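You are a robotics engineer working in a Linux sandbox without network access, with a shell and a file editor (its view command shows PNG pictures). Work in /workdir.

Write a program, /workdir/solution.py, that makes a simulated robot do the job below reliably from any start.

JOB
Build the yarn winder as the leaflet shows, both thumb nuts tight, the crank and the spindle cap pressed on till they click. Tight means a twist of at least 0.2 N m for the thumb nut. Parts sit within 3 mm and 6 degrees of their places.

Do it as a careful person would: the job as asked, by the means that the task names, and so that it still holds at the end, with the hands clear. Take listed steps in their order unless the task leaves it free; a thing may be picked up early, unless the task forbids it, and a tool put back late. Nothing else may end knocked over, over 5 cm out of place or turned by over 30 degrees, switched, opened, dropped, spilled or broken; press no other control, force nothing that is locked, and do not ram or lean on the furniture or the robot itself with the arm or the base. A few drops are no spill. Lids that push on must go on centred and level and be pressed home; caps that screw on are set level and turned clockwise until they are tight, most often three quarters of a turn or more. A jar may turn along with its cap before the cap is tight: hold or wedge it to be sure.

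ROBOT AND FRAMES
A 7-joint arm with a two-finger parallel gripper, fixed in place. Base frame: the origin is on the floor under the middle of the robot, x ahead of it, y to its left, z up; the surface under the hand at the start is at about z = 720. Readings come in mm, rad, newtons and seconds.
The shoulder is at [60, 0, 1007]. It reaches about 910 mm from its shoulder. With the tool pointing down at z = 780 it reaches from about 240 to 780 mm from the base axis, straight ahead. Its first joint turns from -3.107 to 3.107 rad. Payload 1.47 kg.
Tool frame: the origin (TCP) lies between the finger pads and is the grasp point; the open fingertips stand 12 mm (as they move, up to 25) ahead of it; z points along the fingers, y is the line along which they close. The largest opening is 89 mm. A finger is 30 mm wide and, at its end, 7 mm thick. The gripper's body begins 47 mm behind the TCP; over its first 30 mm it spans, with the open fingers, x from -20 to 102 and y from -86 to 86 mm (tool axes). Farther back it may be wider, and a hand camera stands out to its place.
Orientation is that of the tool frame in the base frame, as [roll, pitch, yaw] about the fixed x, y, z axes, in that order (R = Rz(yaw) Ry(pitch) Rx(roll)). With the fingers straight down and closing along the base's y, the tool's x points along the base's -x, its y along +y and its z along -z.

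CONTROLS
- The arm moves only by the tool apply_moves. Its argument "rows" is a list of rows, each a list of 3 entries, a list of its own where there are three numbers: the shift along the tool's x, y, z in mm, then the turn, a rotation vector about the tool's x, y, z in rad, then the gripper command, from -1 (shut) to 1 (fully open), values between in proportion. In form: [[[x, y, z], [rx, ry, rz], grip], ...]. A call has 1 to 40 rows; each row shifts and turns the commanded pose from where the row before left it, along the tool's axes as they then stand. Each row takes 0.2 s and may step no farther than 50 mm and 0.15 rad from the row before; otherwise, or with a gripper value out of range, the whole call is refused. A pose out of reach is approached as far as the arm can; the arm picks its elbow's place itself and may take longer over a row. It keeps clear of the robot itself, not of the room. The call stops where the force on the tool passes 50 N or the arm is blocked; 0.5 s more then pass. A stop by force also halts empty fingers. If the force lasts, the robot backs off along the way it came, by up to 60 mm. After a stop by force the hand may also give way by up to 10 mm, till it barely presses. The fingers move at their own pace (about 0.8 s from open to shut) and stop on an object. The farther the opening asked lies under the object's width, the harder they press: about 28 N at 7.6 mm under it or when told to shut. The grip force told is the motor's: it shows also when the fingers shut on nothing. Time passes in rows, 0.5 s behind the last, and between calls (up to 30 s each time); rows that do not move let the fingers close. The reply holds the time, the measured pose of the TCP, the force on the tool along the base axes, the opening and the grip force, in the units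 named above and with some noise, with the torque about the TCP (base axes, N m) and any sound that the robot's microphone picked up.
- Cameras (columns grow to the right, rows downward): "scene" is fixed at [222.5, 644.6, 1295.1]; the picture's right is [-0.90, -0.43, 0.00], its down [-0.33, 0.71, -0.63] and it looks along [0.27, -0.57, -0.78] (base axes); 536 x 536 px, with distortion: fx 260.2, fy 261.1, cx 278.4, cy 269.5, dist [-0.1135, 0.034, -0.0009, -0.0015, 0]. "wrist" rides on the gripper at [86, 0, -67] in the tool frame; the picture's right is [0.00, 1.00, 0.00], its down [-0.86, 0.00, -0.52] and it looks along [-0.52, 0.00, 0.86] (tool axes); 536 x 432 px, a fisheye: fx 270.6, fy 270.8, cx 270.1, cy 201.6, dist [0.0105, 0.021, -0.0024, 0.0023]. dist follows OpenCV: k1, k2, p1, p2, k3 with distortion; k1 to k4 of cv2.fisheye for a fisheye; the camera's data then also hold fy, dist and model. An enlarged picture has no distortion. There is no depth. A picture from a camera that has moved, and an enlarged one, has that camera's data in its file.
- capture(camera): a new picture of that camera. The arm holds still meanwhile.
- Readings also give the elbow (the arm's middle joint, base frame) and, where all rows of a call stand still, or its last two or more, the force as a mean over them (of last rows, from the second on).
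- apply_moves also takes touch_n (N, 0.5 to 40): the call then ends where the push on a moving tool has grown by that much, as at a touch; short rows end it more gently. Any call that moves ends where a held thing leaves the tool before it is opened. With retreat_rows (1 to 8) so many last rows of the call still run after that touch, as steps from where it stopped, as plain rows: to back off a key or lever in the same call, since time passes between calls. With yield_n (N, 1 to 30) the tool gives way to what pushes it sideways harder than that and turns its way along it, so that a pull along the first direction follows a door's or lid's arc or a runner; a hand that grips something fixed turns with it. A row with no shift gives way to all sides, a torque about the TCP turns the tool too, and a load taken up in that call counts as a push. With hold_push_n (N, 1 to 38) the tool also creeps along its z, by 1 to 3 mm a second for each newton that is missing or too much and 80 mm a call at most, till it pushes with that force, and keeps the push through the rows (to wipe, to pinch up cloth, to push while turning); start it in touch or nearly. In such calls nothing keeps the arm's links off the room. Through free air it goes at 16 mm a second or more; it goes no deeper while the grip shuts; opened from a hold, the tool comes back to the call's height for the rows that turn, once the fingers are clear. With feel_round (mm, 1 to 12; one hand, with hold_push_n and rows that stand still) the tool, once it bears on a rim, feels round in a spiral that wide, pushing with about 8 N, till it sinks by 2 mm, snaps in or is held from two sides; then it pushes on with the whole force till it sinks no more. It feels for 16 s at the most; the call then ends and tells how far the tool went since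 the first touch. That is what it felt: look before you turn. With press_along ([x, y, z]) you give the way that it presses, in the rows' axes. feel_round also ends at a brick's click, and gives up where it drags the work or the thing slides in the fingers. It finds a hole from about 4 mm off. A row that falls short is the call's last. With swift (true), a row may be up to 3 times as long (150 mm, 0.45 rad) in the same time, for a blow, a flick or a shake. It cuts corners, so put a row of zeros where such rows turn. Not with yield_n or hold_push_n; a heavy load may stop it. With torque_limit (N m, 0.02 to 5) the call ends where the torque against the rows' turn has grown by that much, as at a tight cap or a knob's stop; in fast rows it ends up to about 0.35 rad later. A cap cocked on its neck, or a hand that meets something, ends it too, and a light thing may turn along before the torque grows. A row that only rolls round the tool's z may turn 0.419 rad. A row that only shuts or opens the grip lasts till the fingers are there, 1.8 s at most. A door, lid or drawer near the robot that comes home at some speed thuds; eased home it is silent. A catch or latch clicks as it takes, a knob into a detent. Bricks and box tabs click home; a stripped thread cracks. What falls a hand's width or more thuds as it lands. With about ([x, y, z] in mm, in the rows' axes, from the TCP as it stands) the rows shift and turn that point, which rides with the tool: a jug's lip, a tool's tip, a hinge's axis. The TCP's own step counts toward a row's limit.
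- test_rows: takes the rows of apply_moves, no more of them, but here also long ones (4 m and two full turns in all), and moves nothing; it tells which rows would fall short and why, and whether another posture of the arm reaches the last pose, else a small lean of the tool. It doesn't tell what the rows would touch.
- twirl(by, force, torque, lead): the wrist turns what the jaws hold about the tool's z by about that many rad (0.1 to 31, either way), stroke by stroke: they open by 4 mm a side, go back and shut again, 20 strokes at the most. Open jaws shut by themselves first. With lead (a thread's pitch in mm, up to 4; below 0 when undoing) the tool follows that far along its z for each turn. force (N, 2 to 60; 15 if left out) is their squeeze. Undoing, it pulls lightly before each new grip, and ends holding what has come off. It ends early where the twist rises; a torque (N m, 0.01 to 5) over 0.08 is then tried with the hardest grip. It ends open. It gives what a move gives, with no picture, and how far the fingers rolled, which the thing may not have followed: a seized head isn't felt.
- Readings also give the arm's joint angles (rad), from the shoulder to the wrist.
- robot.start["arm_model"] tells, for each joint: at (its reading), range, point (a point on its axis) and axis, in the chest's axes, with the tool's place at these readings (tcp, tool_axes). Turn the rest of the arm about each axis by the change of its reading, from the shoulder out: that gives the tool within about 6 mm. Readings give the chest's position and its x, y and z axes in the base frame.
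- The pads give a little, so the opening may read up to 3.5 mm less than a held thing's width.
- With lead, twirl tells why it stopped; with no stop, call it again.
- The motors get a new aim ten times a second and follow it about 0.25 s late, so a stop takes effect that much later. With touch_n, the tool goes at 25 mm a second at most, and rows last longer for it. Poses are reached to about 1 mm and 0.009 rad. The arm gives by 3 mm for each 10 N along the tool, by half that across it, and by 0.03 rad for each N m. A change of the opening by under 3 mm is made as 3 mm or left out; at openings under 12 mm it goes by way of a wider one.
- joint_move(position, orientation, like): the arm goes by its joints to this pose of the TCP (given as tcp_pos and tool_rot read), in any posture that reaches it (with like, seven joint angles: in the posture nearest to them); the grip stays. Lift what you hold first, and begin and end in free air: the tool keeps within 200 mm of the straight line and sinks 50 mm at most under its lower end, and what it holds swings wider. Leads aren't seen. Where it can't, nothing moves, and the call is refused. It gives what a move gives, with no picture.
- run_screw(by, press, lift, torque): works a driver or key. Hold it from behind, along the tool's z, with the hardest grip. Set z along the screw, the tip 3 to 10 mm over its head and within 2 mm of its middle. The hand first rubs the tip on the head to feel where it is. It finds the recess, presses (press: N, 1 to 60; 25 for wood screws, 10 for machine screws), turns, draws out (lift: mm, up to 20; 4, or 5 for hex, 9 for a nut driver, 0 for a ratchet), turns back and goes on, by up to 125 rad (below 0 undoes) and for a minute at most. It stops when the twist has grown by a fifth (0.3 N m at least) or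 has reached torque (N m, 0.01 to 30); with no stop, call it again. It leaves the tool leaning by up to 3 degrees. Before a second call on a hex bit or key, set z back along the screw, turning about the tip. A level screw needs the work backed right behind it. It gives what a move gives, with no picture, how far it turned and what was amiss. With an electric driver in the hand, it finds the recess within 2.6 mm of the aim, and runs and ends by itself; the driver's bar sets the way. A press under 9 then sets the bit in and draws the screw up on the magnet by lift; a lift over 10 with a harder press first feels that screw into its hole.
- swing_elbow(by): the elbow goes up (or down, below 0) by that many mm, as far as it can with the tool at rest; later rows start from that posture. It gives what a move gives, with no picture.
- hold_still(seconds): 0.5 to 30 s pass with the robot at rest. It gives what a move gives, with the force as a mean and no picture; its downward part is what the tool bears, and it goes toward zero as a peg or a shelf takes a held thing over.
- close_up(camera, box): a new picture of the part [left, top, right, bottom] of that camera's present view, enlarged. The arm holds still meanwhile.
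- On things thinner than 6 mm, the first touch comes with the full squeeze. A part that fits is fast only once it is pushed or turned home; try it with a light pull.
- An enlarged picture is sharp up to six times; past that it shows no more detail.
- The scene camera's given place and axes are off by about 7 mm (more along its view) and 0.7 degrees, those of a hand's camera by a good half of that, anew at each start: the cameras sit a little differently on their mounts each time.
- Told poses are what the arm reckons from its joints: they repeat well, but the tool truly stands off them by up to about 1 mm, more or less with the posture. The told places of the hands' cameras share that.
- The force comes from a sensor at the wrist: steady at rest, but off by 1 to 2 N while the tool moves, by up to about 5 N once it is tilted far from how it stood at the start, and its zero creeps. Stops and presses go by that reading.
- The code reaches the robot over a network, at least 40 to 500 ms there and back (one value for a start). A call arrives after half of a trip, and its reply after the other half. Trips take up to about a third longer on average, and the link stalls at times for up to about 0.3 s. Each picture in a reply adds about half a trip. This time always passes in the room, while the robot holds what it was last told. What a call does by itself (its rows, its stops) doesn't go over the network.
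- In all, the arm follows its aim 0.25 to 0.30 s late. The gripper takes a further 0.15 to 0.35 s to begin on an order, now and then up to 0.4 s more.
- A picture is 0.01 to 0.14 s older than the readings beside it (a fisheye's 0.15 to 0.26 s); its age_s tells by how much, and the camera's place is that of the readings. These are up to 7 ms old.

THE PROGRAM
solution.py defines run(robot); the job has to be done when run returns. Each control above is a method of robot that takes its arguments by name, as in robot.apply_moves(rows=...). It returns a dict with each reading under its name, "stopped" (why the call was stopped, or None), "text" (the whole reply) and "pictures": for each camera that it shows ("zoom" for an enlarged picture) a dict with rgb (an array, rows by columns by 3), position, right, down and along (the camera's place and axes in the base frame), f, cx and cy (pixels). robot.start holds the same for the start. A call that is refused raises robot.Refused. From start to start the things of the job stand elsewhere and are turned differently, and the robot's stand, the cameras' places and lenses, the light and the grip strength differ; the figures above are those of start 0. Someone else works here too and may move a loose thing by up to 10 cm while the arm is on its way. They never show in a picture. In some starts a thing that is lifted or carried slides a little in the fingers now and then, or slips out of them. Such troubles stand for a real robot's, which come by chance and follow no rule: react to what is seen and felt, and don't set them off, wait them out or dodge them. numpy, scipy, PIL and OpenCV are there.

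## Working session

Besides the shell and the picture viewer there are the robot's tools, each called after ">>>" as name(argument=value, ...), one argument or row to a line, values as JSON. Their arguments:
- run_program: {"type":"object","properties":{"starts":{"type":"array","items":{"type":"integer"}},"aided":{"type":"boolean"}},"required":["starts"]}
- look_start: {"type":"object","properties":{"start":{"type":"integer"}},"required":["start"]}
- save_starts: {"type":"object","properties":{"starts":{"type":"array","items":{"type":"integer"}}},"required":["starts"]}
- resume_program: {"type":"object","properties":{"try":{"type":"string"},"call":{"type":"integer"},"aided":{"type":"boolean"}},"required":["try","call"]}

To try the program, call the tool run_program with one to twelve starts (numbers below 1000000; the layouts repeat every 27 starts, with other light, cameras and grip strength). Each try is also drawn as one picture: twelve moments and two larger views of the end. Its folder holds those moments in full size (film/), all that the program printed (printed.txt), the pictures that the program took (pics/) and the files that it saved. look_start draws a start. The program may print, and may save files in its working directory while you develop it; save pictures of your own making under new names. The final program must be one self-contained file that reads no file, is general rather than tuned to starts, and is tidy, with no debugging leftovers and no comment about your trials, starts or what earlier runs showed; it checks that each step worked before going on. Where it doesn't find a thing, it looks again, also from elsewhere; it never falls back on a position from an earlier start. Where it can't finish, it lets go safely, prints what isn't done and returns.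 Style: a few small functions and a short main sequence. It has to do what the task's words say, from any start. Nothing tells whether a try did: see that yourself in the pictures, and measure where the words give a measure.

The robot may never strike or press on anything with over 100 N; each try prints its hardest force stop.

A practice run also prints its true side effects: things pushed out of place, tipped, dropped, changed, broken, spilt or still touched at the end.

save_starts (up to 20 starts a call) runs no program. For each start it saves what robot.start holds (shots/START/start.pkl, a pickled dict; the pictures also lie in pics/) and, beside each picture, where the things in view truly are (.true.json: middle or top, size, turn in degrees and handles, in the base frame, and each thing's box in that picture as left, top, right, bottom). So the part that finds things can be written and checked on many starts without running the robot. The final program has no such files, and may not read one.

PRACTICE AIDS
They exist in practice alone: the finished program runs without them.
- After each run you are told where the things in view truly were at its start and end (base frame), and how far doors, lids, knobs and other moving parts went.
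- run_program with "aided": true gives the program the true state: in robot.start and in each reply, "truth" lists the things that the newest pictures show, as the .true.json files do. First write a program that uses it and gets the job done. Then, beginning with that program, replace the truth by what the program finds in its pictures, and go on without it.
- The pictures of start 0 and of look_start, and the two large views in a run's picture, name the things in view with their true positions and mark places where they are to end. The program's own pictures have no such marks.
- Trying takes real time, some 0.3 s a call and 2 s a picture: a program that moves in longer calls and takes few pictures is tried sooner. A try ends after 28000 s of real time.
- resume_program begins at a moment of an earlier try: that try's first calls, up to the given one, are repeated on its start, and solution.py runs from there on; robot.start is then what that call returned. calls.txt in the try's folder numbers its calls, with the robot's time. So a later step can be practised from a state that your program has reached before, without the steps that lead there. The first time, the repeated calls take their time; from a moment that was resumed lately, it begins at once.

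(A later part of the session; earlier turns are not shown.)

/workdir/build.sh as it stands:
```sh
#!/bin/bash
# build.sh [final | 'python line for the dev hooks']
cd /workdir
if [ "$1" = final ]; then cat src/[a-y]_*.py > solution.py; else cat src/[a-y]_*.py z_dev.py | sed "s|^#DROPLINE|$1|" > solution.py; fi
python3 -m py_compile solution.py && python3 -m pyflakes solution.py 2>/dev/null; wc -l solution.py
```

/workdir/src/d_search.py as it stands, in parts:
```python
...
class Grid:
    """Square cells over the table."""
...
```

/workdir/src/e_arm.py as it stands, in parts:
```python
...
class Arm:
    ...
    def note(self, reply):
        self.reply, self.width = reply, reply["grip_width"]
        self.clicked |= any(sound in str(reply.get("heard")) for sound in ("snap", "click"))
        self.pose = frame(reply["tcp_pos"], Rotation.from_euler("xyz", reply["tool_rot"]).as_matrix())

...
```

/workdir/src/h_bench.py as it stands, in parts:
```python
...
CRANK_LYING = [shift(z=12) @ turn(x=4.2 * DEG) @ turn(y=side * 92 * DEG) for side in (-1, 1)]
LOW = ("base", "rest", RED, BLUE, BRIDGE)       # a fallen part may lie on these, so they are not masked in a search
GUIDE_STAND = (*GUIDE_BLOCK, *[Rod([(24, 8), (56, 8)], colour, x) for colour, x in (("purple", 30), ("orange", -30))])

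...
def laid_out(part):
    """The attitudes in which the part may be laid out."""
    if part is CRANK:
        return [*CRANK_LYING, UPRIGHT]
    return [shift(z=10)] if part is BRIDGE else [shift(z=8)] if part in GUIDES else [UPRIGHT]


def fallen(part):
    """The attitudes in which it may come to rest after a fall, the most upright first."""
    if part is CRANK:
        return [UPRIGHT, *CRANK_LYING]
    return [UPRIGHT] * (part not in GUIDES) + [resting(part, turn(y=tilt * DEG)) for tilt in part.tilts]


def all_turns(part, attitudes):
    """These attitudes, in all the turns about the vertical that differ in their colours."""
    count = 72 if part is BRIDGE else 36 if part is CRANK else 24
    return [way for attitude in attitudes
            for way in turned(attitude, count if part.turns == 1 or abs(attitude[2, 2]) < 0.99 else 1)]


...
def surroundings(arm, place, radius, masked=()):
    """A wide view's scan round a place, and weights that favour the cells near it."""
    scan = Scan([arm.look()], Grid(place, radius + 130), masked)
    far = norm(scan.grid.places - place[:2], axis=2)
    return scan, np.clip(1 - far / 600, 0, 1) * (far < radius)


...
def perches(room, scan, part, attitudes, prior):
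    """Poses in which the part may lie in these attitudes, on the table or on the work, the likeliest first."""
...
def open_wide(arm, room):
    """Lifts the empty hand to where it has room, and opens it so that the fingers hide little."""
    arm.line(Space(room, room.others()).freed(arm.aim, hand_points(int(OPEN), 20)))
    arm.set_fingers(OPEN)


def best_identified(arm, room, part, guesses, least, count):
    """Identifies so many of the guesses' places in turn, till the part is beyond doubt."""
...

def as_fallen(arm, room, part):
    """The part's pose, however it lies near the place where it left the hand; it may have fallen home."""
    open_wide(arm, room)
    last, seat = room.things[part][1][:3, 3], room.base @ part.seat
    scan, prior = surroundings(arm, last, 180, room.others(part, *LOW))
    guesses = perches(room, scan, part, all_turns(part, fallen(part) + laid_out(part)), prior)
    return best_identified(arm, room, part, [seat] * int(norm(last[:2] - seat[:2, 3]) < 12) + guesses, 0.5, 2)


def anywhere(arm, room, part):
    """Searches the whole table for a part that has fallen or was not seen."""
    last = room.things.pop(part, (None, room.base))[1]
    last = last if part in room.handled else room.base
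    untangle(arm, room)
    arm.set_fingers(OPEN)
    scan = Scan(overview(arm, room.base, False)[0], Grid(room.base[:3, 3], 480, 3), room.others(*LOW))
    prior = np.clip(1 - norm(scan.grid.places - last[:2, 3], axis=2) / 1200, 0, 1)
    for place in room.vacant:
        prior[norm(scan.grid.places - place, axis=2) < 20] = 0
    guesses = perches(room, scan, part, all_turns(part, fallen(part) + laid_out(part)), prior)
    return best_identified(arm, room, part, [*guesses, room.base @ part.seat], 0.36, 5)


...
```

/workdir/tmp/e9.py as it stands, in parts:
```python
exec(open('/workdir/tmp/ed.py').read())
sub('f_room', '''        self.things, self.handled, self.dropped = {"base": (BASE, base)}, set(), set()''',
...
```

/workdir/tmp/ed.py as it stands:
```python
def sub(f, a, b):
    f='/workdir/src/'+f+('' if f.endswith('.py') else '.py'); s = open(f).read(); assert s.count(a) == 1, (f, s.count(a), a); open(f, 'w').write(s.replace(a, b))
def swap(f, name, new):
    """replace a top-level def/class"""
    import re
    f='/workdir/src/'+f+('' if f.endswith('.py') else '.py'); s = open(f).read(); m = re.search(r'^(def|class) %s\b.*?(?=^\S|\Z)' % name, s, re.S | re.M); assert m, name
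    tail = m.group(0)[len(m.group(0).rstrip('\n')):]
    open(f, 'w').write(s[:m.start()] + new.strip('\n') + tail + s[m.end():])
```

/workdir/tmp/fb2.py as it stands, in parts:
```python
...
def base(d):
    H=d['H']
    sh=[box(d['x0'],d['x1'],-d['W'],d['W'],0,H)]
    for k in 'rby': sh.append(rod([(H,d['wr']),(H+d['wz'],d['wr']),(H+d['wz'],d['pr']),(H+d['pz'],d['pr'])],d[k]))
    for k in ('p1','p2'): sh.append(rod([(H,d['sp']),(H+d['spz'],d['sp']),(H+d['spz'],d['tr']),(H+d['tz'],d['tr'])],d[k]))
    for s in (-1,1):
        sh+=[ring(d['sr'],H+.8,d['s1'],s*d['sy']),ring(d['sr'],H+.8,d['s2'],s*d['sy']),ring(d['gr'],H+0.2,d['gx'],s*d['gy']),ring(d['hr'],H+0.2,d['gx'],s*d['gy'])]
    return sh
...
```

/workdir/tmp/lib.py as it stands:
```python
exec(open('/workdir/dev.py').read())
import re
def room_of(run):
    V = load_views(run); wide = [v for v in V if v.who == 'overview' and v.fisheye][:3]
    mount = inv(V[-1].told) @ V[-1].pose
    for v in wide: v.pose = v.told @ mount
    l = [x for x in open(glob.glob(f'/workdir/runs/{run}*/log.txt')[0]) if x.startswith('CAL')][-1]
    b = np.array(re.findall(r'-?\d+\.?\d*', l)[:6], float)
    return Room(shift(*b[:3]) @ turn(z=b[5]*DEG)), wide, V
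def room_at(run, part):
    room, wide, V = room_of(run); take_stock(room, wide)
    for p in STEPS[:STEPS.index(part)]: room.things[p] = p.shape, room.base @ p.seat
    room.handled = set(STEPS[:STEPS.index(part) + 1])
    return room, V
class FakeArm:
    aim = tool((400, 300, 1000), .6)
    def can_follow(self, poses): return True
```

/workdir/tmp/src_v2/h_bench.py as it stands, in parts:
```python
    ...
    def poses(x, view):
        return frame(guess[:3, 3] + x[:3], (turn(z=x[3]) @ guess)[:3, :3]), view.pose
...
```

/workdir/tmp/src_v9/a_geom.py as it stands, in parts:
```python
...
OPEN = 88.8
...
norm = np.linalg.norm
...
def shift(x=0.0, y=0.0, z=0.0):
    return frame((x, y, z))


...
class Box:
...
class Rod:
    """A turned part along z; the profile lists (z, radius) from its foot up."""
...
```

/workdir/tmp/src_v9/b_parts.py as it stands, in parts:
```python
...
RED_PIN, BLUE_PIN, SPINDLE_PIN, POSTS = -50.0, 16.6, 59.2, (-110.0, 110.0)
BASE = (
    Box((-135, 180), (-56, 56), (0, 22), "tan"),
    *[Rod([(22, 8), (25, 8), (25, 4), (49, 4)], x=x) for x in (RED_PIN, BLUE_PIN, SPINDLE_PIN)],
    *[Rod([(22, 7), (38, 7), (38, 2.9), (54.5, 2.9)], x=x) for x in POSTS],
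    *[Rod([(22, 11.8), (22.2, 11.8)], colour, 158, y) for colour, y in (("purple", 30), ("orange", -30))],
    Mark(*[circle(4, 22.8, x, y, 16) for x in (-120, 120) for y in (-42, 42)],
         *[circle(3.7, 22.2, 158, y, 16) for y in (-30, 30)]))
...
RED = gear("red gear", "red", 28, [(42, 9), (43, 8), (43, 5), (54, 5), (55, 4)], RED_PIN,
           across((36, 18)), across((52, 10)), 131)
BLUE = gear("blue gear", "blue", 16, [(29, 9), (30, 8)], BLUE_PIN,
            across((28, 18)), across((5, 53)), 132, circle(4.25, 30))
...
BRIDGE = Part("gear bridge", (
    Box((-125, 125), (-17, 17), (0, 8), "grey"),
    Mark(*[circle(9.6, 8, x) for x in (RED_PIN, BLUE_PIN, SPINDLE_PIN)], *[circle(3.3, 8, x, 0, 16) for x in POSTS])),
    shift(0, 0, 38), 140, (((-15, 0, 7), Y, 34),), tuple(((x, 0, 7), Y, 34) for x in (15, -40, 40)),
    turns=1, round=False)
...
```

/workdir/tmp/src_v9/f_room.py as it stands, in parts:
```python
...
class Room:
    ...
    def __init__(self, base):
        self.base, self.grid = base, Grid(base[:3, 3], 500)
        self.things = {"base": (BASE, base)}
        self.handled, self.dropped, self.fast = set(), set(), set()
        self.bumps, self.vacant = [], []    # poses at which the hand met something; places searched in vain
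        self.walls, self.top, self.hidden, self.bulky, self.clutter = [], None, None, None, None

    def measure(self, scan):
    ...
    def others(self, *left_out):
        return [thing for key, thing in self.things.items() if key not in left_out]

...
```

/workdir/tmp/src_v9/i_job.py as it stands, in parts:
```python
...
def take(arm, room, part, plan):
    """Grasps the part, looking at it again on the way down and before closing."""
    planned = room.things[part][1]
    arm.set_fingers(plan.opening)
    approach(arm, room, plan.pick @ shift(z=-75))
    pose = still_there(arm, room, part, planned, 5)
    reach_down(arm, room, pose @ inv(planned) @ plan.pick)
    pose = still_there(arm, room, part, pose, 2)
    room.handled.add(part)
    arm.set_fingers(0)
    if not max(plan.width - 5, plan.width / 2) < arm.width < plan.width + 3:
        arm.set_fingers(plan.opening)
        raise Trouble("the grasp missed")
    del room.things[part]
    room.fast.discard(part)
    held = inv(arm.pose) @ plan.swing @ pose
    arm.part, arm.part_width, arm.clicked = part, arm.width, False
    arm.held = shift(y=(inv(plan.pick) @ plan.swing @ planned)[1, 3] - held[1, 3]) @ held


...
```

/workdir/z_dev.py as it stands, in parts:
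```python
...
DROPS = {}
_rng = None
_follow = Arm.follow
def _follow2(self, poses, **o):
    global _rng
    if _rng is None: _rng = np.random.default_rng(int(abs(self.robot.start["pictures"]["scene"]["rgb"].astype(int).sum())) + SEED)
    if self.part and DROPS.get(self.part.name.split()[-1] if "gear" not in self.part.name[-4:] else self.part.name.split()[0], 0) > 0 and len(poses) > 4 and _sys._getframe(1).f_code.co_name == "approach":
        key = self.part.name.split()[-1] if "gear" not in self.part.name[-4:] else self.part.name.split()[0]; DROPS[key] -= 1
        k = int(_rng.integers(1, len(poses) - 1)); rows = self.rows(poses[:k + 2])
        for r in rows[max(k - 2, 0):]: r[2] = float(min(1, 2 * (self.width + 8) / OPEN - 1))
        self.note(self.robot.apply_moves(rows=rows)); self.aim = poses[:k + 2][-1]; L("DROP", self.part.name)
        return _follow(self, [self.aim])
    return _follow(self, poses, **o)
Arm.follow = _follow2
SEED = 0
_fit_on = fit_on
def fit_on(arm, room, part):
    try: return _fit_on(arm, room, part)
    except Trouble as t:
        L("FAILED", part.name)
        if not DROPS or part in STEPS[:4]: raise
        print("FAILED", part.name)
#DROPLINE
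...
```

```bash
cd /workdir && grep -n "PLAN\|IDENT\|AT \|SLIDE\|HELD\|left the" runs/034_start101/log.txt | sed -n '/tall/,$p' | cut -c1-220 | head -50; grep -n "PLAN tall" runs/034_start101/log.txt | head -1; cat tmp/ids.py
```

```text
719:AT tall yarn guide inf [ 294.96 -151.54    8.13] tilt 0
721:PLAN tall yarn guide ('2.6', 5, '(650.1 4.6 860.6 h-67.1 l-0.0)', '(681.2 229.9 858.5 h45.1 l-0.0)')
748:IDENT tall yarn guide [695.11 206.17 739.95] [686.4  218.93 739.95] tilt 90 0.09
755:IDENT tall yarn guide [701.11 248.17 739.95] [708.03 222.82 749.71] tilt 30 0.06
769:IDENT tall yarn guide [665.11 254.17 749.95] [708.43 239.12 745.49] tilt 95 0.07
776:IDENT tall yarn guide [716.11 221.17 739.95] [717.79 223.46 741.02] tilt 92 0.05
789:IDENT tall yarn guide [683.11 200.17 727.95] [686.67 235.24 755.91] tilt 121 0.15
811:IDENT tall yarn guide [701.11 248.17 739.95] [685.78 229.95 762.59] tilt 153 0.28
824:IDENT tall yarn guide [707.11 221.17 739.95] [689.31 221.56 744.69] tilt 102 0.16
830:IDENT tall yarn guide [671.11 260.17 749.95] [699.86 197.64 739.95] tilt 90 0.04
845:IDENT tall yarn guide [635.11 227.17 762.95] [683.78 225.02 755.74] tilt 152 0.17
861:IDENT tall yarn guide [701.11 248.17 739.95] [704.81 255.47 761.9 ] tilt 112 0.07
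867:IDENT tall yarn guide [707.11 221.17 739.95] [717.13 221.19 739.95] tilt 90 0.06
881:IDENT tall yarn guide [671.11 263.17 749.95] [693.54 222.9  794.68] tilt 141 0.10
896:IDENT tall yarn guide [635.11 227.17 762.95] [689.54 235.34 758.15] tilt 142 0.38
897:AT tall yarn guide inf [160.05  39.75  38.28] tilt 142
898:PLAN tall yarn guide None
899:PLAN tall yarn guide None
900:PLAN tall yarn guide None
901:PLAN tall yarn guide None
902:PLAN tall yarn guide None
903:PLAN tall yarn guide None
904:SLIDE tall yarn guide False
927:IDENT tall yarn guide [681.2  229.89 725.87] [691.95 222.25 787.54] tilt 156 0.26
942:IDENT tall yarn guide [693.54 203.34 739.95] [690.22 227.78 756.58] tilt 142 0.21
955:IDENT tall yarn guide [701.11 248.17 739.95] [714.26 203.49 739.95] tilt 90 0.06
962:IDENT tall yarn guide [695.11 206.17 739.95] [697.36 197.38 741.89] tilt 96 0.07
976:IDENT tall yarn guide [671.11 263.17 749.95] [688.78 228.45 752.95] tilt 109 0.11
984:IDENT tall yarn guide [704.11 221.17 749.95] [694.92 230.25 752.82] tilt 114 0.11
992:IDENT tall yarn guide [683.11 200.17 727.95] [712.96 238.21 747.57] tilt 86 0.08
1016:IDENT tall yarn guide [701.11 248.17 739.95] [686.09 231.09 763.22] tilt 157 0.27
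1022:IDENT tall yarn guide [695.11 206.17 739.95] [698.9  197.14 739.95] tilt 90 0.06
1029:IDENT tall yarn guide [647.11 248.17 749.95] [713.89 212.83 758.87] tilt 111 0.05
1035:IDENT tall yarn guide [716.11 221.17 739.95] [721.32 214.9  739.95] tilt 90 0.04
1041:IDENT tall yarn guide [683.11 200.17 727.95] [714.38 246.77 739.95] tilt 90 0.07
721:PLAN tall yarn guide ('2.6', 5, '(650.1 4.6 860.6 h-67.1 l-0.0)', '(681.2 229.9 858.5 h45.1 l-0.0)')
"""ids.py run... : re-run the identify cases of runs offline"""
exec(open('/workdir/tmp/lib.py').read())
BY = {p.name: p for p in STEPS}
def cases(run):
    lines = open(glob.glob(f'/workdir/runs/{run}*/log.txt')[0]).read().split('\n'); call = 0; k = 0
    room0, wide, V = room_of(run); take_stock(room0, wide); stock = dict(room0.things); clutter = room0.clutter.copy()
    for l in lines:
        m = re.match(r'  #(\d+)', l)
        if m: call = int(m.group(1))
        if l.startswith('IDENT'):
            part = BY[l[6:l.index('[')].strip()]; num = [float(x) for x in re.findall(r'-?\d+\.?\d*', l)]
            vs = [v for v in V if v.who == 'close_look' and v.call <= call + 2][-2:]
            room0.things = dict(stock); room0.clutter = clutter.copy()
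            for p in STEPS[:STEPS.index(part)]: room0.things[p] = p.shape, room0.base @ p.seat
            room0.handled = set(STEPS[:STEPS.index(part) + 1])
            k += 1
            yield k, room0, part, vs, num
def show(vs, room, part, pose, text):
    ims = [draw(v, part.shape, pose, others=room.others(part)) for v in vs]
    cv2.putText(ims[0], text, (4, 30), 0, 1, (255, 255, 255), 2); return ims
if __name__ == '__main__':
    ims = []
    for arg in sys.argv[1:]:
        run, _, sel = arg.partition(':'); sel = [int(x) for x in sel.split(',')] if sel else None
        for k, room, part, vs, num in cases(run):
            if sel and k not in sel: continue
            t = time.time()
            # the guess: where both views look
            A = [np.eye(3) - np.outer(v.pose[:3, 2], v.pose[:3, 2]) for v in vs]
            c = np.linalg.solve(sum(A), sum(a @ v.pose[:3, 3] for a, v in zip(A, vs)))
            guess = shift(*num[:2], TABLE) if part in SQUAT else shift(*c[:2] - middle(part, fallen(part)[0])[:2], TABLE) @ fallen(part)[0]
            pose, sup = explain(vs, room, part, guess); tilt = np.arccos(np.clip(pose[2, 2], -1, 1)) / DEG
            flag = '' if norm(pose[:3, 3] - num[3:6]) < 2 else '  <<<<'
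            print(run, k, part.name, 'old', num[3:], 'new', pose[:3, 3].round(1), '%.0f %.2f' % (tilt, sup), '%.0fs' % (time.time() - t), flag, flush=True)
            if sel: ims += show(vs, room, part, pose, '%s %d %.2f' % (run[-2:], k, sup))
    if ims: sheet(ims, 6, 280)
```

```bash
cd /workdir && n=$(grep -n "PLAN tall" runs/034_start101/log.txt | head -1 | cut -d: -f1); sed -n "$((n-4)),$((n+45))p" runs/034_start101/log.txt | cut -c1-230
```

```text
  #742 _follow2<approach apply 11  t1418 (652.3 13.2 965.0 h90.0 l13.9) F [1.1, 0.2, -0.8] T [0.02, 0.16, 0.02] w 36.8   ('q', [0.1, 0.4, -0.2, 1.5, 0.3, 1.3, -1.8], 1251)
  fit96 best_fit tall yarn guide [ -0.01   0.01   0.17  -0.     0.   -39.98] sup 0.60 [650.05   4.63 728.  ]
AT tall yarn guide inf [ 294.96 -151.54    8.13] tilt 0
  #746 test every row is in reach
PLAN tall yarn guide ('2.6', 5, '(650.1 4.6 860.6 h-67.1 l-0.0)', '(681.2 229.9 858.5 h45.1 l-0.0)')
  #747 _follow2<take apply 1  t1425 (652.2 12.8 965.0 h90.0 l13.8) F [0.7, 0.0, -0.9] T [0.03, 0.1, 0.01] w 20.0   
  #748 _follow2<approach apply 23  t1430 (650.4 4.2 936.3 h-67.3 l-0.0) F [0.5, 0.1, -0.7] T [-0.01, 0.09, -0.02] w 20.0   ('q', [0.5, 0.5, -0.6, 1.6, 0.3, 1.2, 1.0], 1243)
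  fit97 still_there tall yarn guide [  0.33  -0.23   0.9    0.    -0.   -74.37] sup 0.70 [650.39   4.39 728.  ]
  #751 _follow2<approach apply 3  t1433 (650.3 4.7 905.0 h-71.4 l-0.0) F [0.9, -0.3, -0.5] T [0.05, 0.15, -0.02] w 20.0   ('q', [0.5, 0.5, -0.6, 1.6, 0.3, 1.1, 1.0], 1238)
  #752 _follow2<hover apply 1  t1434 (650.0 4.4 904.6 h-71.3 l0.0) F [0.7, 0.1, -0.9] T [-0.02, 0.11, -0.01] w 20.0   
  #753 _follow2<reach_down apply 10 {'touch_n': 6} t1437 (650.2 3.9 860.1 h-71.4 l0.0) F [0.5, 0.1, -0.6] T [-0.01, 0.08, -0.02] w 20.0   
  fit98 still_there tall yarn guide [ -0.14   0.05   2.14   0.    -0.   -15.37] sup 0.74 [650.25   4.44 728.  ]
  #756 _follow2<take apply 1  t1440 (650.5 3.9 860.5 h-71.3 l-0.0) F [0.5, 0.0, -0.5] T [0.01, 0.08, -0.01] w 4.4   
  #757 _follow2<approach apply 1  t1441 (649.4 4.6 896.3 h-71.3 l0.0) F [0.2, 0.1, -0.6] T [0.02, 0.04, -0.02] w 0.0   ('q', [0.5, 0.5, -0.6, 1.6, 0.3, 1.1, 1.0], 1236)
  #758 _follow2<make_safe apply 1  t1442 (650.0 4.3 897.0 h-71.3 l0.0) F [0.7, 0.1, -0.8] T [-0.01, 0.1, -0.03] w 8.0   
  #759 _follow2<approach apply 2  t1443 (649.6 5.0 926.5 h-71.3 l0.0) F [0.5, 0.0, -1.0] T [0.01, 0.09, -0.01] w 8.0   ('q', [0.5, 0.5, -0.6, 1.6, 0.3, 1.2, 1.1], 1242)
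  #760 _follow2<approach apply 5  t1445 (654.4 -6.2 957.2 h-59.6 l13.8) F [0.6, 0.1, -1.1] T [-0.03, 0.07, -0.05] w 8.0   ('q', [0.6, 0.4, -0.7, 1.7, 0.1, 1.0, 1.0], 1258)
  #761 _follow2<open_wide apply 1  t1446 (654.4 -5.7 956.7 h-59.6 l13.8) F [0.7, -0.1, -1.1] T [-0.01, 0.09, -0.05] w 8.0   
  #762 _follow2<open_wide apply 1  t1448 (654.4 -5.7 956.7 h-59.6 l13.8) F [0.7, -0.2, -1.2] T [0.0, 0.08, -0.04] w 88.8   
  #765 _follow2<approach apply 4  t1451 (654.4 -6.3 1016.7 h-59.6 l13.8) F [0.9, 0.0, -1.3] T [-0.03, 0.11, -0.05] w 88.8   ('q', [0.6, 0.4, -0.7, 1.5, 0.0, 1.2, 1.0], 1264)
  #766 _follow2<untangle apply 3  t1453 (654.5 -5.5 1100.4 h-59.6 l13.8) F [0.8, -0.1, -1.0] T [-0.01, 0.1, -0.04] w 88.8   
  #767 take_posture<untangle joint 0  t1455 (393.9 219.3 1100.2 h33.4 l-0.2) F [0.6, -0.4, -1.0] T [0.07, 0.08, 0.0] w 88.8   
  #768 _follow2<anywhere apply 1  t1456 (394.5 219.5 1099.6 h33.2 l-0.3) F [0.4, 0.0, -0.8] T [0.0, 0.06, 0.0] w 88.8   
  #769 _follow2<overview apply 4  t1457 (475.2 278.8 1049.0 h33.9 l27.9) F [1.6, 0.1, -1.7] T [0.07, 0.11, 0.06] w 88.8   
  #772 _follow2<overview apply 14  t1462 (449.5 395.0 1028.3 h132.0 l17.9) F [0.2, -0.1, -0.8] T [0.04, 0.05, 0.0] w 88.8   
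  #775 _follow2<overview apply 26  t1469 (622.5 169.9 1027.4 h-70.0 l17.8) F [0.6, 0.3, -0.8] T [-0.09, 0.06, -0.05] w 88.8   
  #778 _follow2<approach apply 6  t1474 (667.3 251.7 911.6 h-66.4 l14.2) F [0.4, 0.0, -1.0] T [-0.02, 0.05, -0.03] w 88.8   ('q', [0.7, 0.7, -0.3, 1.2, -0.0, 1.2, 1.6], 1189)
  #781 _follow2<approach apply 18  t1481 (691.7 303.8 903.4 h53.7 l-0.0) F [1.1, 0.2, 0.2] T [-0.01, 0.13, -0.01] w 88.8   ('q', [0.4, 1.0, 0.1, 0.7, -0.1, 1.4, -0.4], 1121)
  fit99 best_fit tall yarn guide [-6.    8.26 -2.14 -0.    0.   31.82] sup 0.20 [686.4  218.93 739.95]
  fit100 best_fit tall yarn guide [-0.07 -0.87 -5.32  0.13  0.03 38.76] sup 0.12 [701.16 199.66 722.5 ]
  fit101 best_fit tall yarn guide [  2.73  -5.85 -14.5   -0.02  -0.08  57.67] sup 0.20 [689.58 215.52 758.07]
IDENT tall yarn guide [695.11 206.17 739.95] [686.4  218.93 739.95] tilt 90 0.09
  #784 _follow2<approach apply 6  t1514 (663.7 210.7 910.9 h48.7 l13.9) F [1.0, -0.3, -1.1] T [0.08, 0.11, 0.03] w 88.8   ('q', [0.1, 0.5, 0.2, 1.6, 0.0, 0.8, -0.6], 1243)
  #787 _follow2<approach apply 14  t1519 (694.9 166.5 902.8 h-41.2 l-0.2) F [0.6, 0.3, -0.8] T [-0.04, 0.07, -0.01] w 88.8   ('q', [0.3, 0.7, -0.1, 1.2, 0.1, 1.2, 0.9], 1192)
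  fit102 best_fit tall yarn guide [-3.02  3.14 -0.96 -0.    0.   35.91] sup 0.10 [683.91 236.67 750.  ]
  fit103 best_fit tall yarn guide [ 1.51  2.35 10.98 -0.   -0.03  9.89] sup 0.12 [682.58 236.99 745.49]
  fit104 best_fit tall yarn guide [ -0.32   0.71   0.45  -0.01   0.   -20.04] sup 0.14 [708.03 222.82 749.71]
  fit105 best_fit tall yarn guide [ -1.22   0.74   7.27  -0.01   0.02 -41.62] sup 0.12 [703.46 227.02 747.87]
IDENT tall yarn guide [701.11 248.17 739.95] [708.03 222.82 749.71] tilt 30 0.06
  #790 _follow2<approach apply 3  t1552 (706.2 188.9 920.7 h-42.6 l13.9) F [0.9, -0.1, -1.3] T [-0.01, 0.09, -0.04] w 88.8   ('q', [0.5, 0.7, -0.2, 1.3, -0.1, 1.1, 1.1], 1205)
  #793 _follow2<approach apply 18  t1558 (710.7 249.7 913.2 h77.3 l0.1) F [0.9, 0.0, -0.4] T [0.01, 0.13, -0.02] w 88.8   ('q', [0.3, 1.0, 0.2, 0.7, -0.2, 1.4, -0.9], 1129)
  fit106 best_fit tall yarn guide [ 0.16  0.39 -0.18 -0.   -0.   -6.82] sup 0.12 [713.   210.47 739.95]
  fit107 best_fit tall yarn guide [  1.06  -0.91  10.19   0.07  -0.17 121.46] sup 0.11 [693.06 249.76 765.34]
  fit108 best_fit tall yarn guide [ -1.75  -1.23  -4.54   0.11   0.03 -19.23] sup 0.16 [706.85 208.22 760.64]
  fit109 best_fit tall yarn guide [ 1.39 -1.78  0.13 -0.1  -0.08 -7.92] sup 0.26 [692.84 216.36 781.03]
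  fit110 best_fit tall yarn guide [ -0.05   0.03   0.08  -0.     0.01 -11.11] sup 0.26 [692.86 216.35 781.05]
  #796 _follow2<approach apply 6  t1591 (667.8 213.4 894.7 h81.7 l27.6) F [1.2, -0.5, -1.3] T [0.15, 0.14, 0.08] w 88.8   ('q', [-0.2, 0.6, 0.5, 1.6, 0.2, 0.8, -1.4], 1224)
  #799 _follow2<approach apply 16  t1597 (723.8 234.1 888.6 h-8.5 l0.1) F [0.7, -0.4, -0.6] T [0.05, 0.1, -0.02] w 88.8   ('q', [0.4, 1.0, -0.0, 0.7, 0.0, 1.4, 0.5], 1117)
  fit111 best_fit tall yarn guide [  0.85  -0.92  -1.94  -0.     0.   -14.36] sup 0.12 [703.95 243.84 739.95]
  fit112 best_fit tall yarn guide [-2.51  5.16  0.13 -0.04 -0.02  3.2 ] sup 0.18 [680.99 225.96 752.62]
```

```bash
cd /workdir && for r in $(grep -l "slipped" runs/02[3-7]_*/printed.txt runs/03[04]_*/printed.txt | xargs -n1 dirname); do echo "== $r: $(grep slipped $r/printed.txt | tr '\n' ' ')"; python3 - $r <<'E'
import sys,re
L=open(sys.argv[1]+'/log.txt').read().split('\n'); C=[l for l in L if l.startswith('  #') and ' t' in l and 'test' not in l]
for i,l in enumerate(C):
    if 'make_safe' in l and i<len(C)-4 and 'make_safe' not in C[i-1]:
        j=max([k for k in range(i) if '<take apply' in C[k]] or [0])
        m=lambda s: re.search(r'#\d+ \S+ \S+ \d+.*?t\d+ \(.*?\)',s).group(0)[-75:]+' w'+re.search(r' w (\S+)',s).group(1)
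        if i-j<14 and float(re.search(r' w (\S+)',C[j]).group(1))>float(re.search(r' w (\S+)',C[i-1]).group(1))+1: print('   take',m(C[j]),'\n   +%d'%(i-1-j),m(C[i-1]),'LEFT' if 'left the' in C[i-1] else '')
E
done
```

```text
== runs/024_start10: gear bridge: it slipped from the fingers winding cone: it slipped from the fingers 
   take each_down<take apply 7 {'touch_n': 6} t240 (398.7 263.4 754.6 h121.9 l-0.2) w48.8 
   +3 #171 approach<put_on apply 9  t244 (398.5 263.1 782.8 h121.9 l-0.2) w0.0 LEFT
   take ach_down<take apply 15 {'touch_n': 6} t1196 (709.8 362.0 787.1 h30.0 l10.2) w49.6 
   +3 #674 approach<put_on apply 10  t1202 (658.2 356.4 935.9 h30.0 l10.2) w0.0 LEFT
== runs/024_start14: right thumb nut: it slipped from the fingers 
   take ach_down<take apply 24 {'touch_n': 6} t845 (654.6 365.3 746.9 h-89.9 l-0.2) w41.5 
   +3 #410 approach<put_on apply 27  t853 (657.3 314.4 885.4 h-30.4 l0.0) w0.0 LEFT
   take ach_down<take apply 24 {'touch_n': 6} t845 (654.6 365.3 746.9 h-89.9 l-0.2) w41.5 
   +6 #413 approach<inspect apply 4  t858 (677.6 301.6 898.3 h-33.2 l14.0) w8.1 
== runs/024_start17: left thumb nut: it slipped from the fingers 
   take  reach_down<take apply 8 {'touch_n': 6} t278 (492.0 186.3 746.3 h30.0 l0.1) w41.6 
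   +3 #191 approach<put_on apply 13  t284 (421.6 458.6 846.8 h52.7 l0.0) w0.0 LEFT
   take  reach_down<take apply 8 {'touch_n': 6} t278 (492.0 186.3 746.3 h30.0 l0.1) w41.6 
   +7 #197 approach<inspect apply 14  t294 (463.8 426.0 891.0 h-38.4 l-0.2) w8.0 
   take  reach_down<take apply 8 {'touch_n': 6} t278 (492.0 186.3 746.3 h30.0 l0.1) w41.6 
   +10 #204 approach<inspect apply 4  t302 (460.9 360.4 898.8 h-46.7 l14.1) w16.0 
== runs/025_start18: red gear: it slipped from the fingers blue gear: it slipped from the fingers spindle gear: it slipped from the fingers gear bridge: it slipped from the fingers left thumb nut: it slipped from the fingers left thumb nut: it slipped from the fingers winder crank: it slipped from the fingers cone platter: it slipped from the fingers winding cone: it slipped from the fingers spindle cap: it slipped from the fingers tall yarn guide: it slipped from the fingers tall yarn guide: it slipped from the fingers 
   take #44 _follow2<take apply 1  t88 (231.6 455.2 762.9 h75.0 l0.0) w17.7 
   +3 #47 _follow2<approach apply 1  t93 (336.6 429.0 838.5 h62.2 l0.2) w0.0 
   take #116 _follow2<take apply 1  t225 (411.3 589.9 758.1 h57.0 l-0.1) w17.7 
   +3 #119 _follow2<approach apply 1  t231 (474.9 449.9 859.2 h43.8 l-0.2) w0.0 
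   take #194 _follow2<take apply 1  t377 (597.8 -42.7 838.2 h32.1 l-0.0) w9.9 
   +3 #197 _follow2<approach apply 1  t385 (567.4 208.4 914.0 h40.8 l-0.1) w0.0 
   take #302 _follow2<take apply 1  t600 (410.8 221.1 754.8 h127.1 l0.0) w34.1 
   +3 #305 _follow2<approach apply 1  t604 (435.1 264.5 832.4 h129.3 l0.1) w0.0 
   take #378 _follow2<take apply 1  t749 (529.3 205.7 747.0 h30.0 l-0.1) w25.7 
   +3 #381 _follow2<approach apply 1  t753 (516.6 238.5 854.2 h32.1 l0.0) w0.0 
   take #416 _follow2<take apply 1  t834 (518.7 232.8 748.0 h45.1 l1.7) w25.1 
   +3 #419 _follow2<approach apply 1  t839 (434.6 305.3 790.9 h50.6 l-0.9) w0.0 
   take #927 _follow2<take apply 1  t2051 (715.7 60.3 748.2 h49.2 l4.2) w13.9 
   +3 #930 _follow2<approach apply 1  t2057 (516.3 258.0 849.0 h62.1 l4.2) w0.0 
   take #1069 _follow2<take apply 1  t2346 (654.6 152.8 755.1 h-75.0 l40.0) w46.5 
   +3 #1072 _follow2<approach apply 1  t2352 (549.0 317.9 953.9 h-30.0 l40.0) w0.0 
   take #1271 _follow2<take apply 1  t2757 (737.5 228.0 787.8 h15.2 l9.9) w36.0 
   +3 #1274 _follow2<approach apply 1  t2762 (710.5 240.2 842.0 h17.3 l10.1) w0.0 
   take #1345 _follow2<take apply 1  t2887 (370.9 338.4 746.1 h45.0 l0.0) w21.7 
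   +3 #1348 _follow2<approach apply 1  t2893 (497.5 319.9 944.3 h34.6 l0.2) w0.0 
   take #1655 _follow2<take apply 1  t3544 (590.3 64.9 860.1 h-40.3 l0.0) w4.3 
   +3 #1658 _follow2<approach apply 1  t3548 (600.2 101.5 896.2 h-24.5 l0.1) w0.0 
   take #1698 _follow2<take apply 1  t3669 (590.3 64.5 861.3 h-26.9 l-0.1) w4.3 
   +3 #1701 _follow2<approach apply 1  t3674 (626.7 199.2 894.7 h20.7 l0.2) w0.0 
== runs/025_start19: red gear: it slipped from the fingers 
   take #44 _follow2<take apply 1  t82 (206.5 524.9 762.6 h74.6 l0.1) w18.0 
   +3 #47 _follow2<approach apply 1  t86 (376.4 487.5 836.3 h104.2 l0.2) w0.0 
== runs/025_start21: red gear: it slipped from the fingers blue gear: it slipped from the fingers spindle gear: it slipped from the fingers gear bridge: it slipped from the fingers left thumb nut: it slipped from the fingers left thumb nut: it slipped from the fingers left thumb nut: it slipped from the fingers winder crank: it slipped from the fingers cone platter: it slipped from the fingers winding cone: it slipped from the fingers winding cone: it slipped from the fingers spindle cap: it slipped from the fingers tall yarn guide: it slipped from the fingers tall yarn guide: it slipped from the fingers 
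   take #44 _follow2<take apply 1  t83 (171.6 426.6 763.0 h77.0 l-0.1) w18.0 
   +3 #47 _follow2<approach apply 1  t87 (267.9 415.3 795.0 h67.0 l0.0) w10.1 
   take #119 _follow2<take apply 1  t215 (526.6 516.6 756.6 h112.7 l0.1) w18.0 
   +3 #122 _follow2<approach apply 1  t220 (526.1 464.8 810.4 h88.9 l0.1) w0.0 
   take #192 _follow2<take apply 1  t344 (755.6 252.8 836.7 h12.1 l9.8) w10.1 
   +3 #195 _follow2<approach apply 1  t348 (652.5 280.7 926.9 h28.5 l9.8) w0.0 
   take #265 _follow2<take apply 1  t477 (349.7 237.8 754.0 h134.8 l-0.2) w33.8 
   +3 #268 _follow2<approach apply 1  t482 (445.8 324.4 911.6 h134.7 l-0.2) w0.0 
   take #344 _follow2<take apply 1  t626 (617.1 400.3 745.9 h89.8 l0.0) w25.6 
   +3 #347 _follow2<approach apply 1  t632 (470.3 431.1 845.9 h52.5 l0.2) w0.0 
   take #421 _follow2<take apply 1  t780 (586.8 428.4 746.1 h15.2 l1.3) w25.2 
   +3 #424 _follow2<approach apply 1  t785 (551.1 429.5 810.3 h20.7 l1.4) w0.0 
   take #586 _follow2<take apply 1  t1096 (307.3 443.1 745.9 h59.6 l-0.2) w25.9 
   +2 #588 _follow2<approach apply 6  t1099 (436.7 434.3 821.0 h44.6 l0.0) w0.0 LEFT
   take #1076 _follow2<take apply 1  t2197 (488.9 222.4 748.8 h-6.4 l4.1) w14.0 
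   +3 #1079 _follow2<approach apply 1  t2203 (381.2 371.0 791.5 h45.1 l4.2) w0.0 
   take #1183 _follow2<take apply 1  t2426 (559.6 108.5 755.4 h90.1 l40.1) w47.2 
   +3 #1186 _follow2<approach apply 1  t2435 (552.1 303.7 955.3 h-22.1 l40.2) w0.0 
   take #1263 _follow2<take apply 1  t2571 (670.1 341.4 788.5 h29.7 l0.1) w34.9 
   +3 #1266 _follow2<approach apply 1  t2576 (625.6 331.1 924.6 h30.0 l-0.1) w0.0 
   take #1318 _follow2<take apply 1  t2663 (624.7 416.7 757.5 h118.7 l-17.3) w35.6 
   +1 #1319 _follow2<approach apply 1  t2664 (625.2 416.7 778.8 h118.7 l-17.2) w0.0 LEFT
   take #1391 _follow2<take apply 1  t2790 (384.4 282.0 746.2 h15.1 l-0.2) w22.0 
   +3 #1394 _follow2<approach apply 1  t2795 (470.0 297.9 894.0 h22.6 l-0.1) w0.0 
   take #1464 _follow2<take apply 1  t2906 (722.9 105.1 861.2 h109.4 l0.1) w4.3 
   +3 #1467 _follow2<approach apply 1  t2912 (676.0 205.0 895.9 h69.6 l0.1) w0.0 
   take #1506 _follow2<take apply 1  t3010 (667.0 178.5 751.3 h126.2 l11.2) w15.8 
   +3 #1509 _follow2<approach apply 1  t3015 (572.6 237.3 939.9 h109.5 l8.5) w0.0 
== runs/025_start22: red gear: it slipped from the fingers blue gear: it slipped from the fingers spindle gear: it slipped from the fingers gear bridge: it slipped from the fingers left thumb nut: it slipped from the fingers left thumb nut: it slipped from the fingers right thumb nut: it slipped from the fingers winder crank: it slipped from the fingers cone platter: it slipped from the fingers winding cone: it slipped from the fingers spindle cap: it slipped from the fingers tall yarn guide: it slipped from the fingers tall yarn guide: it slipped from the fingers 
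   take #44 _follow2<take apply 1  t83 (178.3 470.2 763.4 h79.4 l-0.0) w17.6 
   +3 #47 _follow2<approach apply 1  t88 (440.7 498.2 837.1 h45.1 l-0.3) w0.0 
   take #141 _follow2<take apply 1  t283 (440.5 634.8 759.2 h70.1 l9.9) w17.6 
   +3 #144 _follow2<approach apply 1  t288 (463.4 543.2 856.8 h63.3 l10.0) w0.0 
   take #239 _follow2<take apply 1  t504 (790.3 359.1 836.8 h33.4 l29.5) w10.1 
   +3 #242 _follow2<approach apply 1  t508 (754.9 367.2 899.9 h27.7 l25.9) w0.0 
   take #346 _follow2<take apply 1  t732 (298.7 346.2 754.3 h130.9 l0.0) w33.9 
   +3 #349 _follow2<approach apply 1  t737 (402.8 432.5 911.9 h133.5 l0.2) w0.0 
   take #419 _follow2<take apply 1  t862 (229.1 618.3 746.5 h75.0 l0.1) w25.2 
   +3 #422 _follow2<approach apply 1  t868 (398.4 541.4 819.6 h60.2 l0.1) w0.0 
   take #493 _follow2<take apply 1  t994 (323.7 551.3 746.3 h135.0 l0.0) w25.5 
   +3 #496 _follow2<approach apply 1  t1000 (378.3 548.6 819.9 h82.3 l0.2) w0.0 
   take #701 _follow2<take apply 1  t1454 (273.2 534.6 750.8 h105.0 l-29.8) w26.0 
   +2 #703 _follow2<approach apply 35  t1459 (307.2 466.1 772.7 h38.3 l5.1) w0.0 LEFT
   take #978 _follow2<take apply 1  t2072 (668.4 267.8 748.3 h-12.5 l4.1) w14.0 
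   +3 #981 _follow2<approach apply 1  t2077 (525.3 333.0 841.0 h23.7 l4.2) w0.0 
   take #1102 _follow2<take apply 1  t2355 (481.2 290.1 755.3 h-59.9 l40.0) w47.3 
   +3 #1105 _follow2<approach apply 1  t2364 (513.4 392.2 966.5 h73.4 l22.1) w0.0 
   take #1224 _follow2<take apply 1  t2568 (546.4 540.8 787.8 h45.0 l9.7) w35.3 
   +3 #1227 _follow2<approach apply 1  t2574 (515.8 419.4 985.1 h45.1 l10.0) w0.0 
   take #1354 _follow2<take apply 1  t2768 (668.8 188.5 746.1 h14.9 l0.2) w21.6 
   +3 #1357 _follow2<approach apply 1  t2773 (585.2 318.1 871.8 h31.5 l0.3) w0.0 
   take #1433 _follow2<take apply 1  t2893 (565.5 197.2 860.0 h-18.4 l-0.0) w4.5 
   +3 #1436 _follow2<approach apply 1  t2898 (593.3 307.1 892.1 h21.5 l-0.2) w0.0 
   take #1471 _follow2<take apply 1  t2969 (616.9 285.1 750.4 h42.9 l-19.9) w16.0 
   +3 #1474 _follow2<approach apply 1  t2975 (616.3 330.9 808.7 h85.4 l39.8) w0.0 
== runs/026_start14: winder crank: it slipped from the fingers winding cone: it slipped from the fingers 
   take #553 _follow2<take apply 1  t1352 (320.3 445.2 746.6 h105.1 l0.0) w24.1 
   +2 #555 _follow2<approach apply 10  t1353 (320.0 445.3 766.7 h105.1 l0.2) w0.0 LEFT
   take #667 _follow2<take apply 1  t1604 (877.7 203.4 786.4 h0.0 l40.1) w36.0 
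   +1 #668 _follow2<approach apply 1  t1605 (878.0 204.0 814.2 h-0.0 l40.2) w0.0 LEFT
== runs/026_start17: winding cone: it slipped from the fingers 
   take #671 _follow2<take apply 1  t1320 (809.6 350.6 784.7 h30.1 l30.1) w35.7 
   +2 #673 _follow2<approach apply 12  t1323 (632.9 392.6 915.9 h12.2 l24.2) w0.0 LEFT
== runs/026_start23: winder crank: it slipped from the fingers 
   take #577 _follow2<take apply 1  t1155 (342.3 455.9 745.6 h-12.2 l-0.1) w24.2 
   +1 #578 _follow2<approach apply 2  t1156 (342.4 455.3 786.2 h-12.2 l-0.1) w0.0 LEFT
== runs/026_start24: gear bridge: it slipped from the fingers gear bridge: it slipped from the fingers 
   take #150 _follow2<take apply 1  t278 (399.9 211.3 754.5 h135.5 l-0.1) w34.1 
   +1 #151 _follow2<approach apply 1  t280 (399.4 211.5 783.7 h135.6 l-0.1) w26.0 
   take #188 _follow2<take apply 1  t364 (401.3 213.2 754.4 h132.7 l-0.1) w34.1 
   +2 #190 _follow2<approach apply 11  t367 (453.0 288.8 857.0 h133.8 l-0.1) w0.0 LEFT
== runs/026_start25: winder crank: it slipped from the fingers short yarn guide: it slipped from the fingers 
   take #586 _follow2<take apply 1  t1353 (435.5 261.4 751.0 h39.5 l5.6) w13.9 
   +1 #587 _follow2<approach apply 3  t1354 (435.6 260.7 842.4 h39.5 l5.6) w0.0 LEFT
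   take #819 _follow2<take apply 1  t1836 (581.6 119.8 816.0 h-39.4 l-0.2) w4.3 
   +1 #820 _follow2<approach apply 1  t1837 (581.1 118.9 852.3 h-39.4 l-0.1) w0.0 
== runs/027_start27: spindle gear: it slipped from the fingers 
   take #114 _follow2<take apply 1  t235 (665.5 313.8 839.1 h14.2 l-0.0) w10.0 
   +2 #116 _follow2<approach apply 7  t238 (541.6 363.1 913.5 h35.1 l0.1) w0.0 LEFT
== runs/027_start30: cone platter: it slipped from the fingers 
   take #600 _follow2<take apply 1  t1228 (628.1 34.7 753.1 h89.9 l-20.1) w46.8 
   +2 #602 _follow2<approach apply 14  t1232 (602.1 155.6 913.0 h94.9 l-20.1) w0.0 LEFT
== runs/027_start48: right thumb nut: it slipped from the fingers 
   take #365 _follow2<take apply 1  t693 (616.8 400.7 745.7 h-90.1 l-0.1) w25.6 
   +2 #367 _follow2<approach apply 29  t697 (608.3 356.9 875.7 h-22.8 l0.3) w0.0 LEFT
== runs/027_start49: blue gear: it slipped from the fingers 
   take #79 _follow2<take apply 1  t154 (441.6 634.1 759.9 h70.0 l10.0) w17.7 
   +2 #81 _follow2<approach apply 8  t157 (475.5 500.3 859.4 h60.2 l10.1) w0.0 LEFT
== runs/030_start107: winder crank: it slipped from the fingers 
   take #714 _follow2<take apply 1  t1428 (272.3 482.6 746.5 h90.8 l0.0) w23.9 
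   +2 #716 _follow2<approach apply 9  t1430 (418.7 492.6 822.5 h62.7 l-0.1) w0.0 LEFT
== runs/030_start108: gear bridge: it slipped from the fingers 
   take #155 _follow2<take apply 1  t231 (208.0 364.4 754.5 h128.5 l0.1) w34.0 
   +2 #157 _follow2<approach apply 10  t233 (300.6 397.3 852.5 h131.1 l0.1) w0.0 LEFT
== runs/034_start101: tall yarn guide: it slipped from the fingers 
   take #756 _follow2<take apply 1  t1440 (650.5 3.9 860.5 h-71.3 l-0.0) w4.4 
   +1 #757 _follow2<approach apply 1  t1441 (649.4 4.6 896.3 h-71.3 l0.0) w0.0 
== runs/034_start107: gear bridge: it slipped from the fingers 
   take #151 _follow2<take apply 1  t271 (386.2 357.9 754.4 h137.5 l-0.2) w34.0 
   +2 #153 _follow2<approach apply 9  t272 (386.6 358.3 782.5 h137.5 l-0.2) w0.0 LEFT
```

```bash
cd /workdir && python3 - <<'E'
exec(open('/workdir/tmp/ed.py').read())
sub('b_parts', '''BASE = (
    Box((-135, 180), (-56, 56), (0, 22), "tan"),
''', '''RINGS = tuple(Rod([(22, 11.8), (22.2, 11.8)], colour, 158, y) for colour, y in (("purple", 30), ("orange", -30)))
BASE = (
    Box((-135, 180), (-56, 56), (0, 22), "tan"), *RINGS,
''')
sub('b_parts', '''    *[Rod([(22, 11.8), (22.2, 11.8)], colour, 158, y) for colour, y in (("purple", 30), ("orange", -30))],
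''', '')
sub('f_room', '''        self.bumps, self.vacant = [], []    # poses at which the hand met something; places searched in vain
''', '''        self.bumps, self.vacant = [], []    # poses at which the hand met something; places searched in vain
        self.origins = {}                   # the pose from which each part was last taken
''')
sub('i_job', '''    del room.things[part]
    room.fast.discard(part)
''', '''    del room.things[part]
    room.origins[part] = pose
    room.fast.discard(part)
''')
sub('h_bench', '''LOW = ("base", "rest", RED, BLUE, BRIDGE)       # a fallen part may lie on these, so they are not masked in a search
''', '')
swap('h_bench', 'as_fallen', '''def distractions(room, part):
    """The things to mask in a search: all but the low ones on which a fallen part may lie."""
    return [(RINGS, room.base), *room.others(part, "base", "rest", RED, BLUE, BRIDGE)]


def sockets(room, part):
    """The poses into which a part may have fallen straight: its seat, and the one that it was taken from."""
    return [room.base @ part.seat, room.origins.get(part, room.base @ part.seat)]


def as_fallen(arm, room, part):
    """The part's pose, however it lies near the place where it left the hand."""
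    open_wide(arm, room)
    last = room.things[part][1][:3, 3]
    scan, prior = surroundings(arm, last, 180, distractions(room, part))
    under = [pose for pose in sockets(room, part) if norm(last[:2] - pose[:2, 3]) < 12]
    guesses = perches(room, scan, part, all_turns(part, fallen(part) + laid_out(part)), prior)
    return best_identified(arm, room, part, under + guesses, 0.5, 2)
''')
sub('h_bench', 'Grid(room.base[:3, 3], 480, 3), room.others(*LOW))', 'Grid(room.base[:3, 3], 480, 3), distractions(room, part))')
sub('h_bench', '[*guesses, room.base @ part.seat], 0.36, 5)', '[*guesses[:2], *sockets(room, part), *guesses[2:]], 0.36, 7)')
s = open('z_dev.py').read()
a = s.index('def _follow2'); b = s.index('Arm.follow = _follow2')
s = s[:a] + '''def _follow2(self, poses, **o):
    global _rng
    if _rng is None: _rng = np.random.default_rng(int(abs(self.robot.start["pictures"]["scene"]["rgb"].astype(int).sum())) + SEED)
    key = self.part and (self.part.name.split()[-1] if "gear" not in self.part.name[-4:] else self.part.name.split()[0])
    if self.part and DROPS.get(key, 0) > 0 and not o:
        up = poses[-1][2, 3] - self.aim[2, 3]
        if _sys._getframe(2).f_code.co_name == "approach" and up > 15 and _rng.random() < .4:
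            DROPS[key] -= 1; _follow(self, [shift(z=min(up, _rng.uniform(8, 30))) @ self.aim])
            rows = self.rows([self.aim]); rows[0][2] = float(min(1, 2 * (self.width + 8) / OPEN - 1))
            self.note(self.robot.apply_moves(rows=rows)); L("DROP early", self.part.name)
            return _follow(self, [self.aim])
        if len(poses) > 4 and _sys._getframe(1).f_code.co_name == "approach":
            DROPS[key] -= 1
            k = int(_rng.integers(1, min(len(poses) - 1, 14))); rows = self.rows(poses[:k + 2])
            for r in rows[max(k - 2, 0):]: r[2] = float(min(1, 2 * (self.width + 8) / OPEN - 1))
            self.note(self.robot.apply_moves(rows=rows)); self.aim = poses[:k + 2][-1]; L("DROP", self.part.name)
            return _follow(self, [self.aim])
    return _follow(self, poses, **o)
''' + s[b:]
open('z_dev.py', 'w').write(s)
E
./build.sh; grep -n "^ *7[45][0-9]\b" runs/034_start101/calls.txt | head -20
```

```text
1998 solution.py
740:740 1414.4 s hold_still
741:741 1414.5 s close_up
742:742 1418.5 s apply_moves
743:743 1419.6 s hold_still
744:744 1419.8 s capture
745:745 1420.1 s close_up
746:746 1423.6 s test_rows
747:747 1425.0 s apply_moves
748:748 1430.4 s apply_moves
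749:749 1431.5 s hold_still
750:750 1431.8 s close_up
751:751 1433.4 s apply_moves
752:752 1434.3 s apply_moves
753:753 1436.9 s apply_moves
754:754 1438.1 s hold_still
755:755 1438.2 s close_up
756:756 1439.7 s apply_moves
757:757 1440.7 s apply_moves
758:758 1442.1 s apply_moves
759:759 1443.2 s apply_moves
```

```bash
cd /workdir && ./build.sh 'DROPS = dict(red=1, blue=1, spindle=1, bridge=1, nut=2, crank=1, platter=1, cone=1, cap=1, guide=2); SEED = 3'
```

```text
1998 solution.py
```

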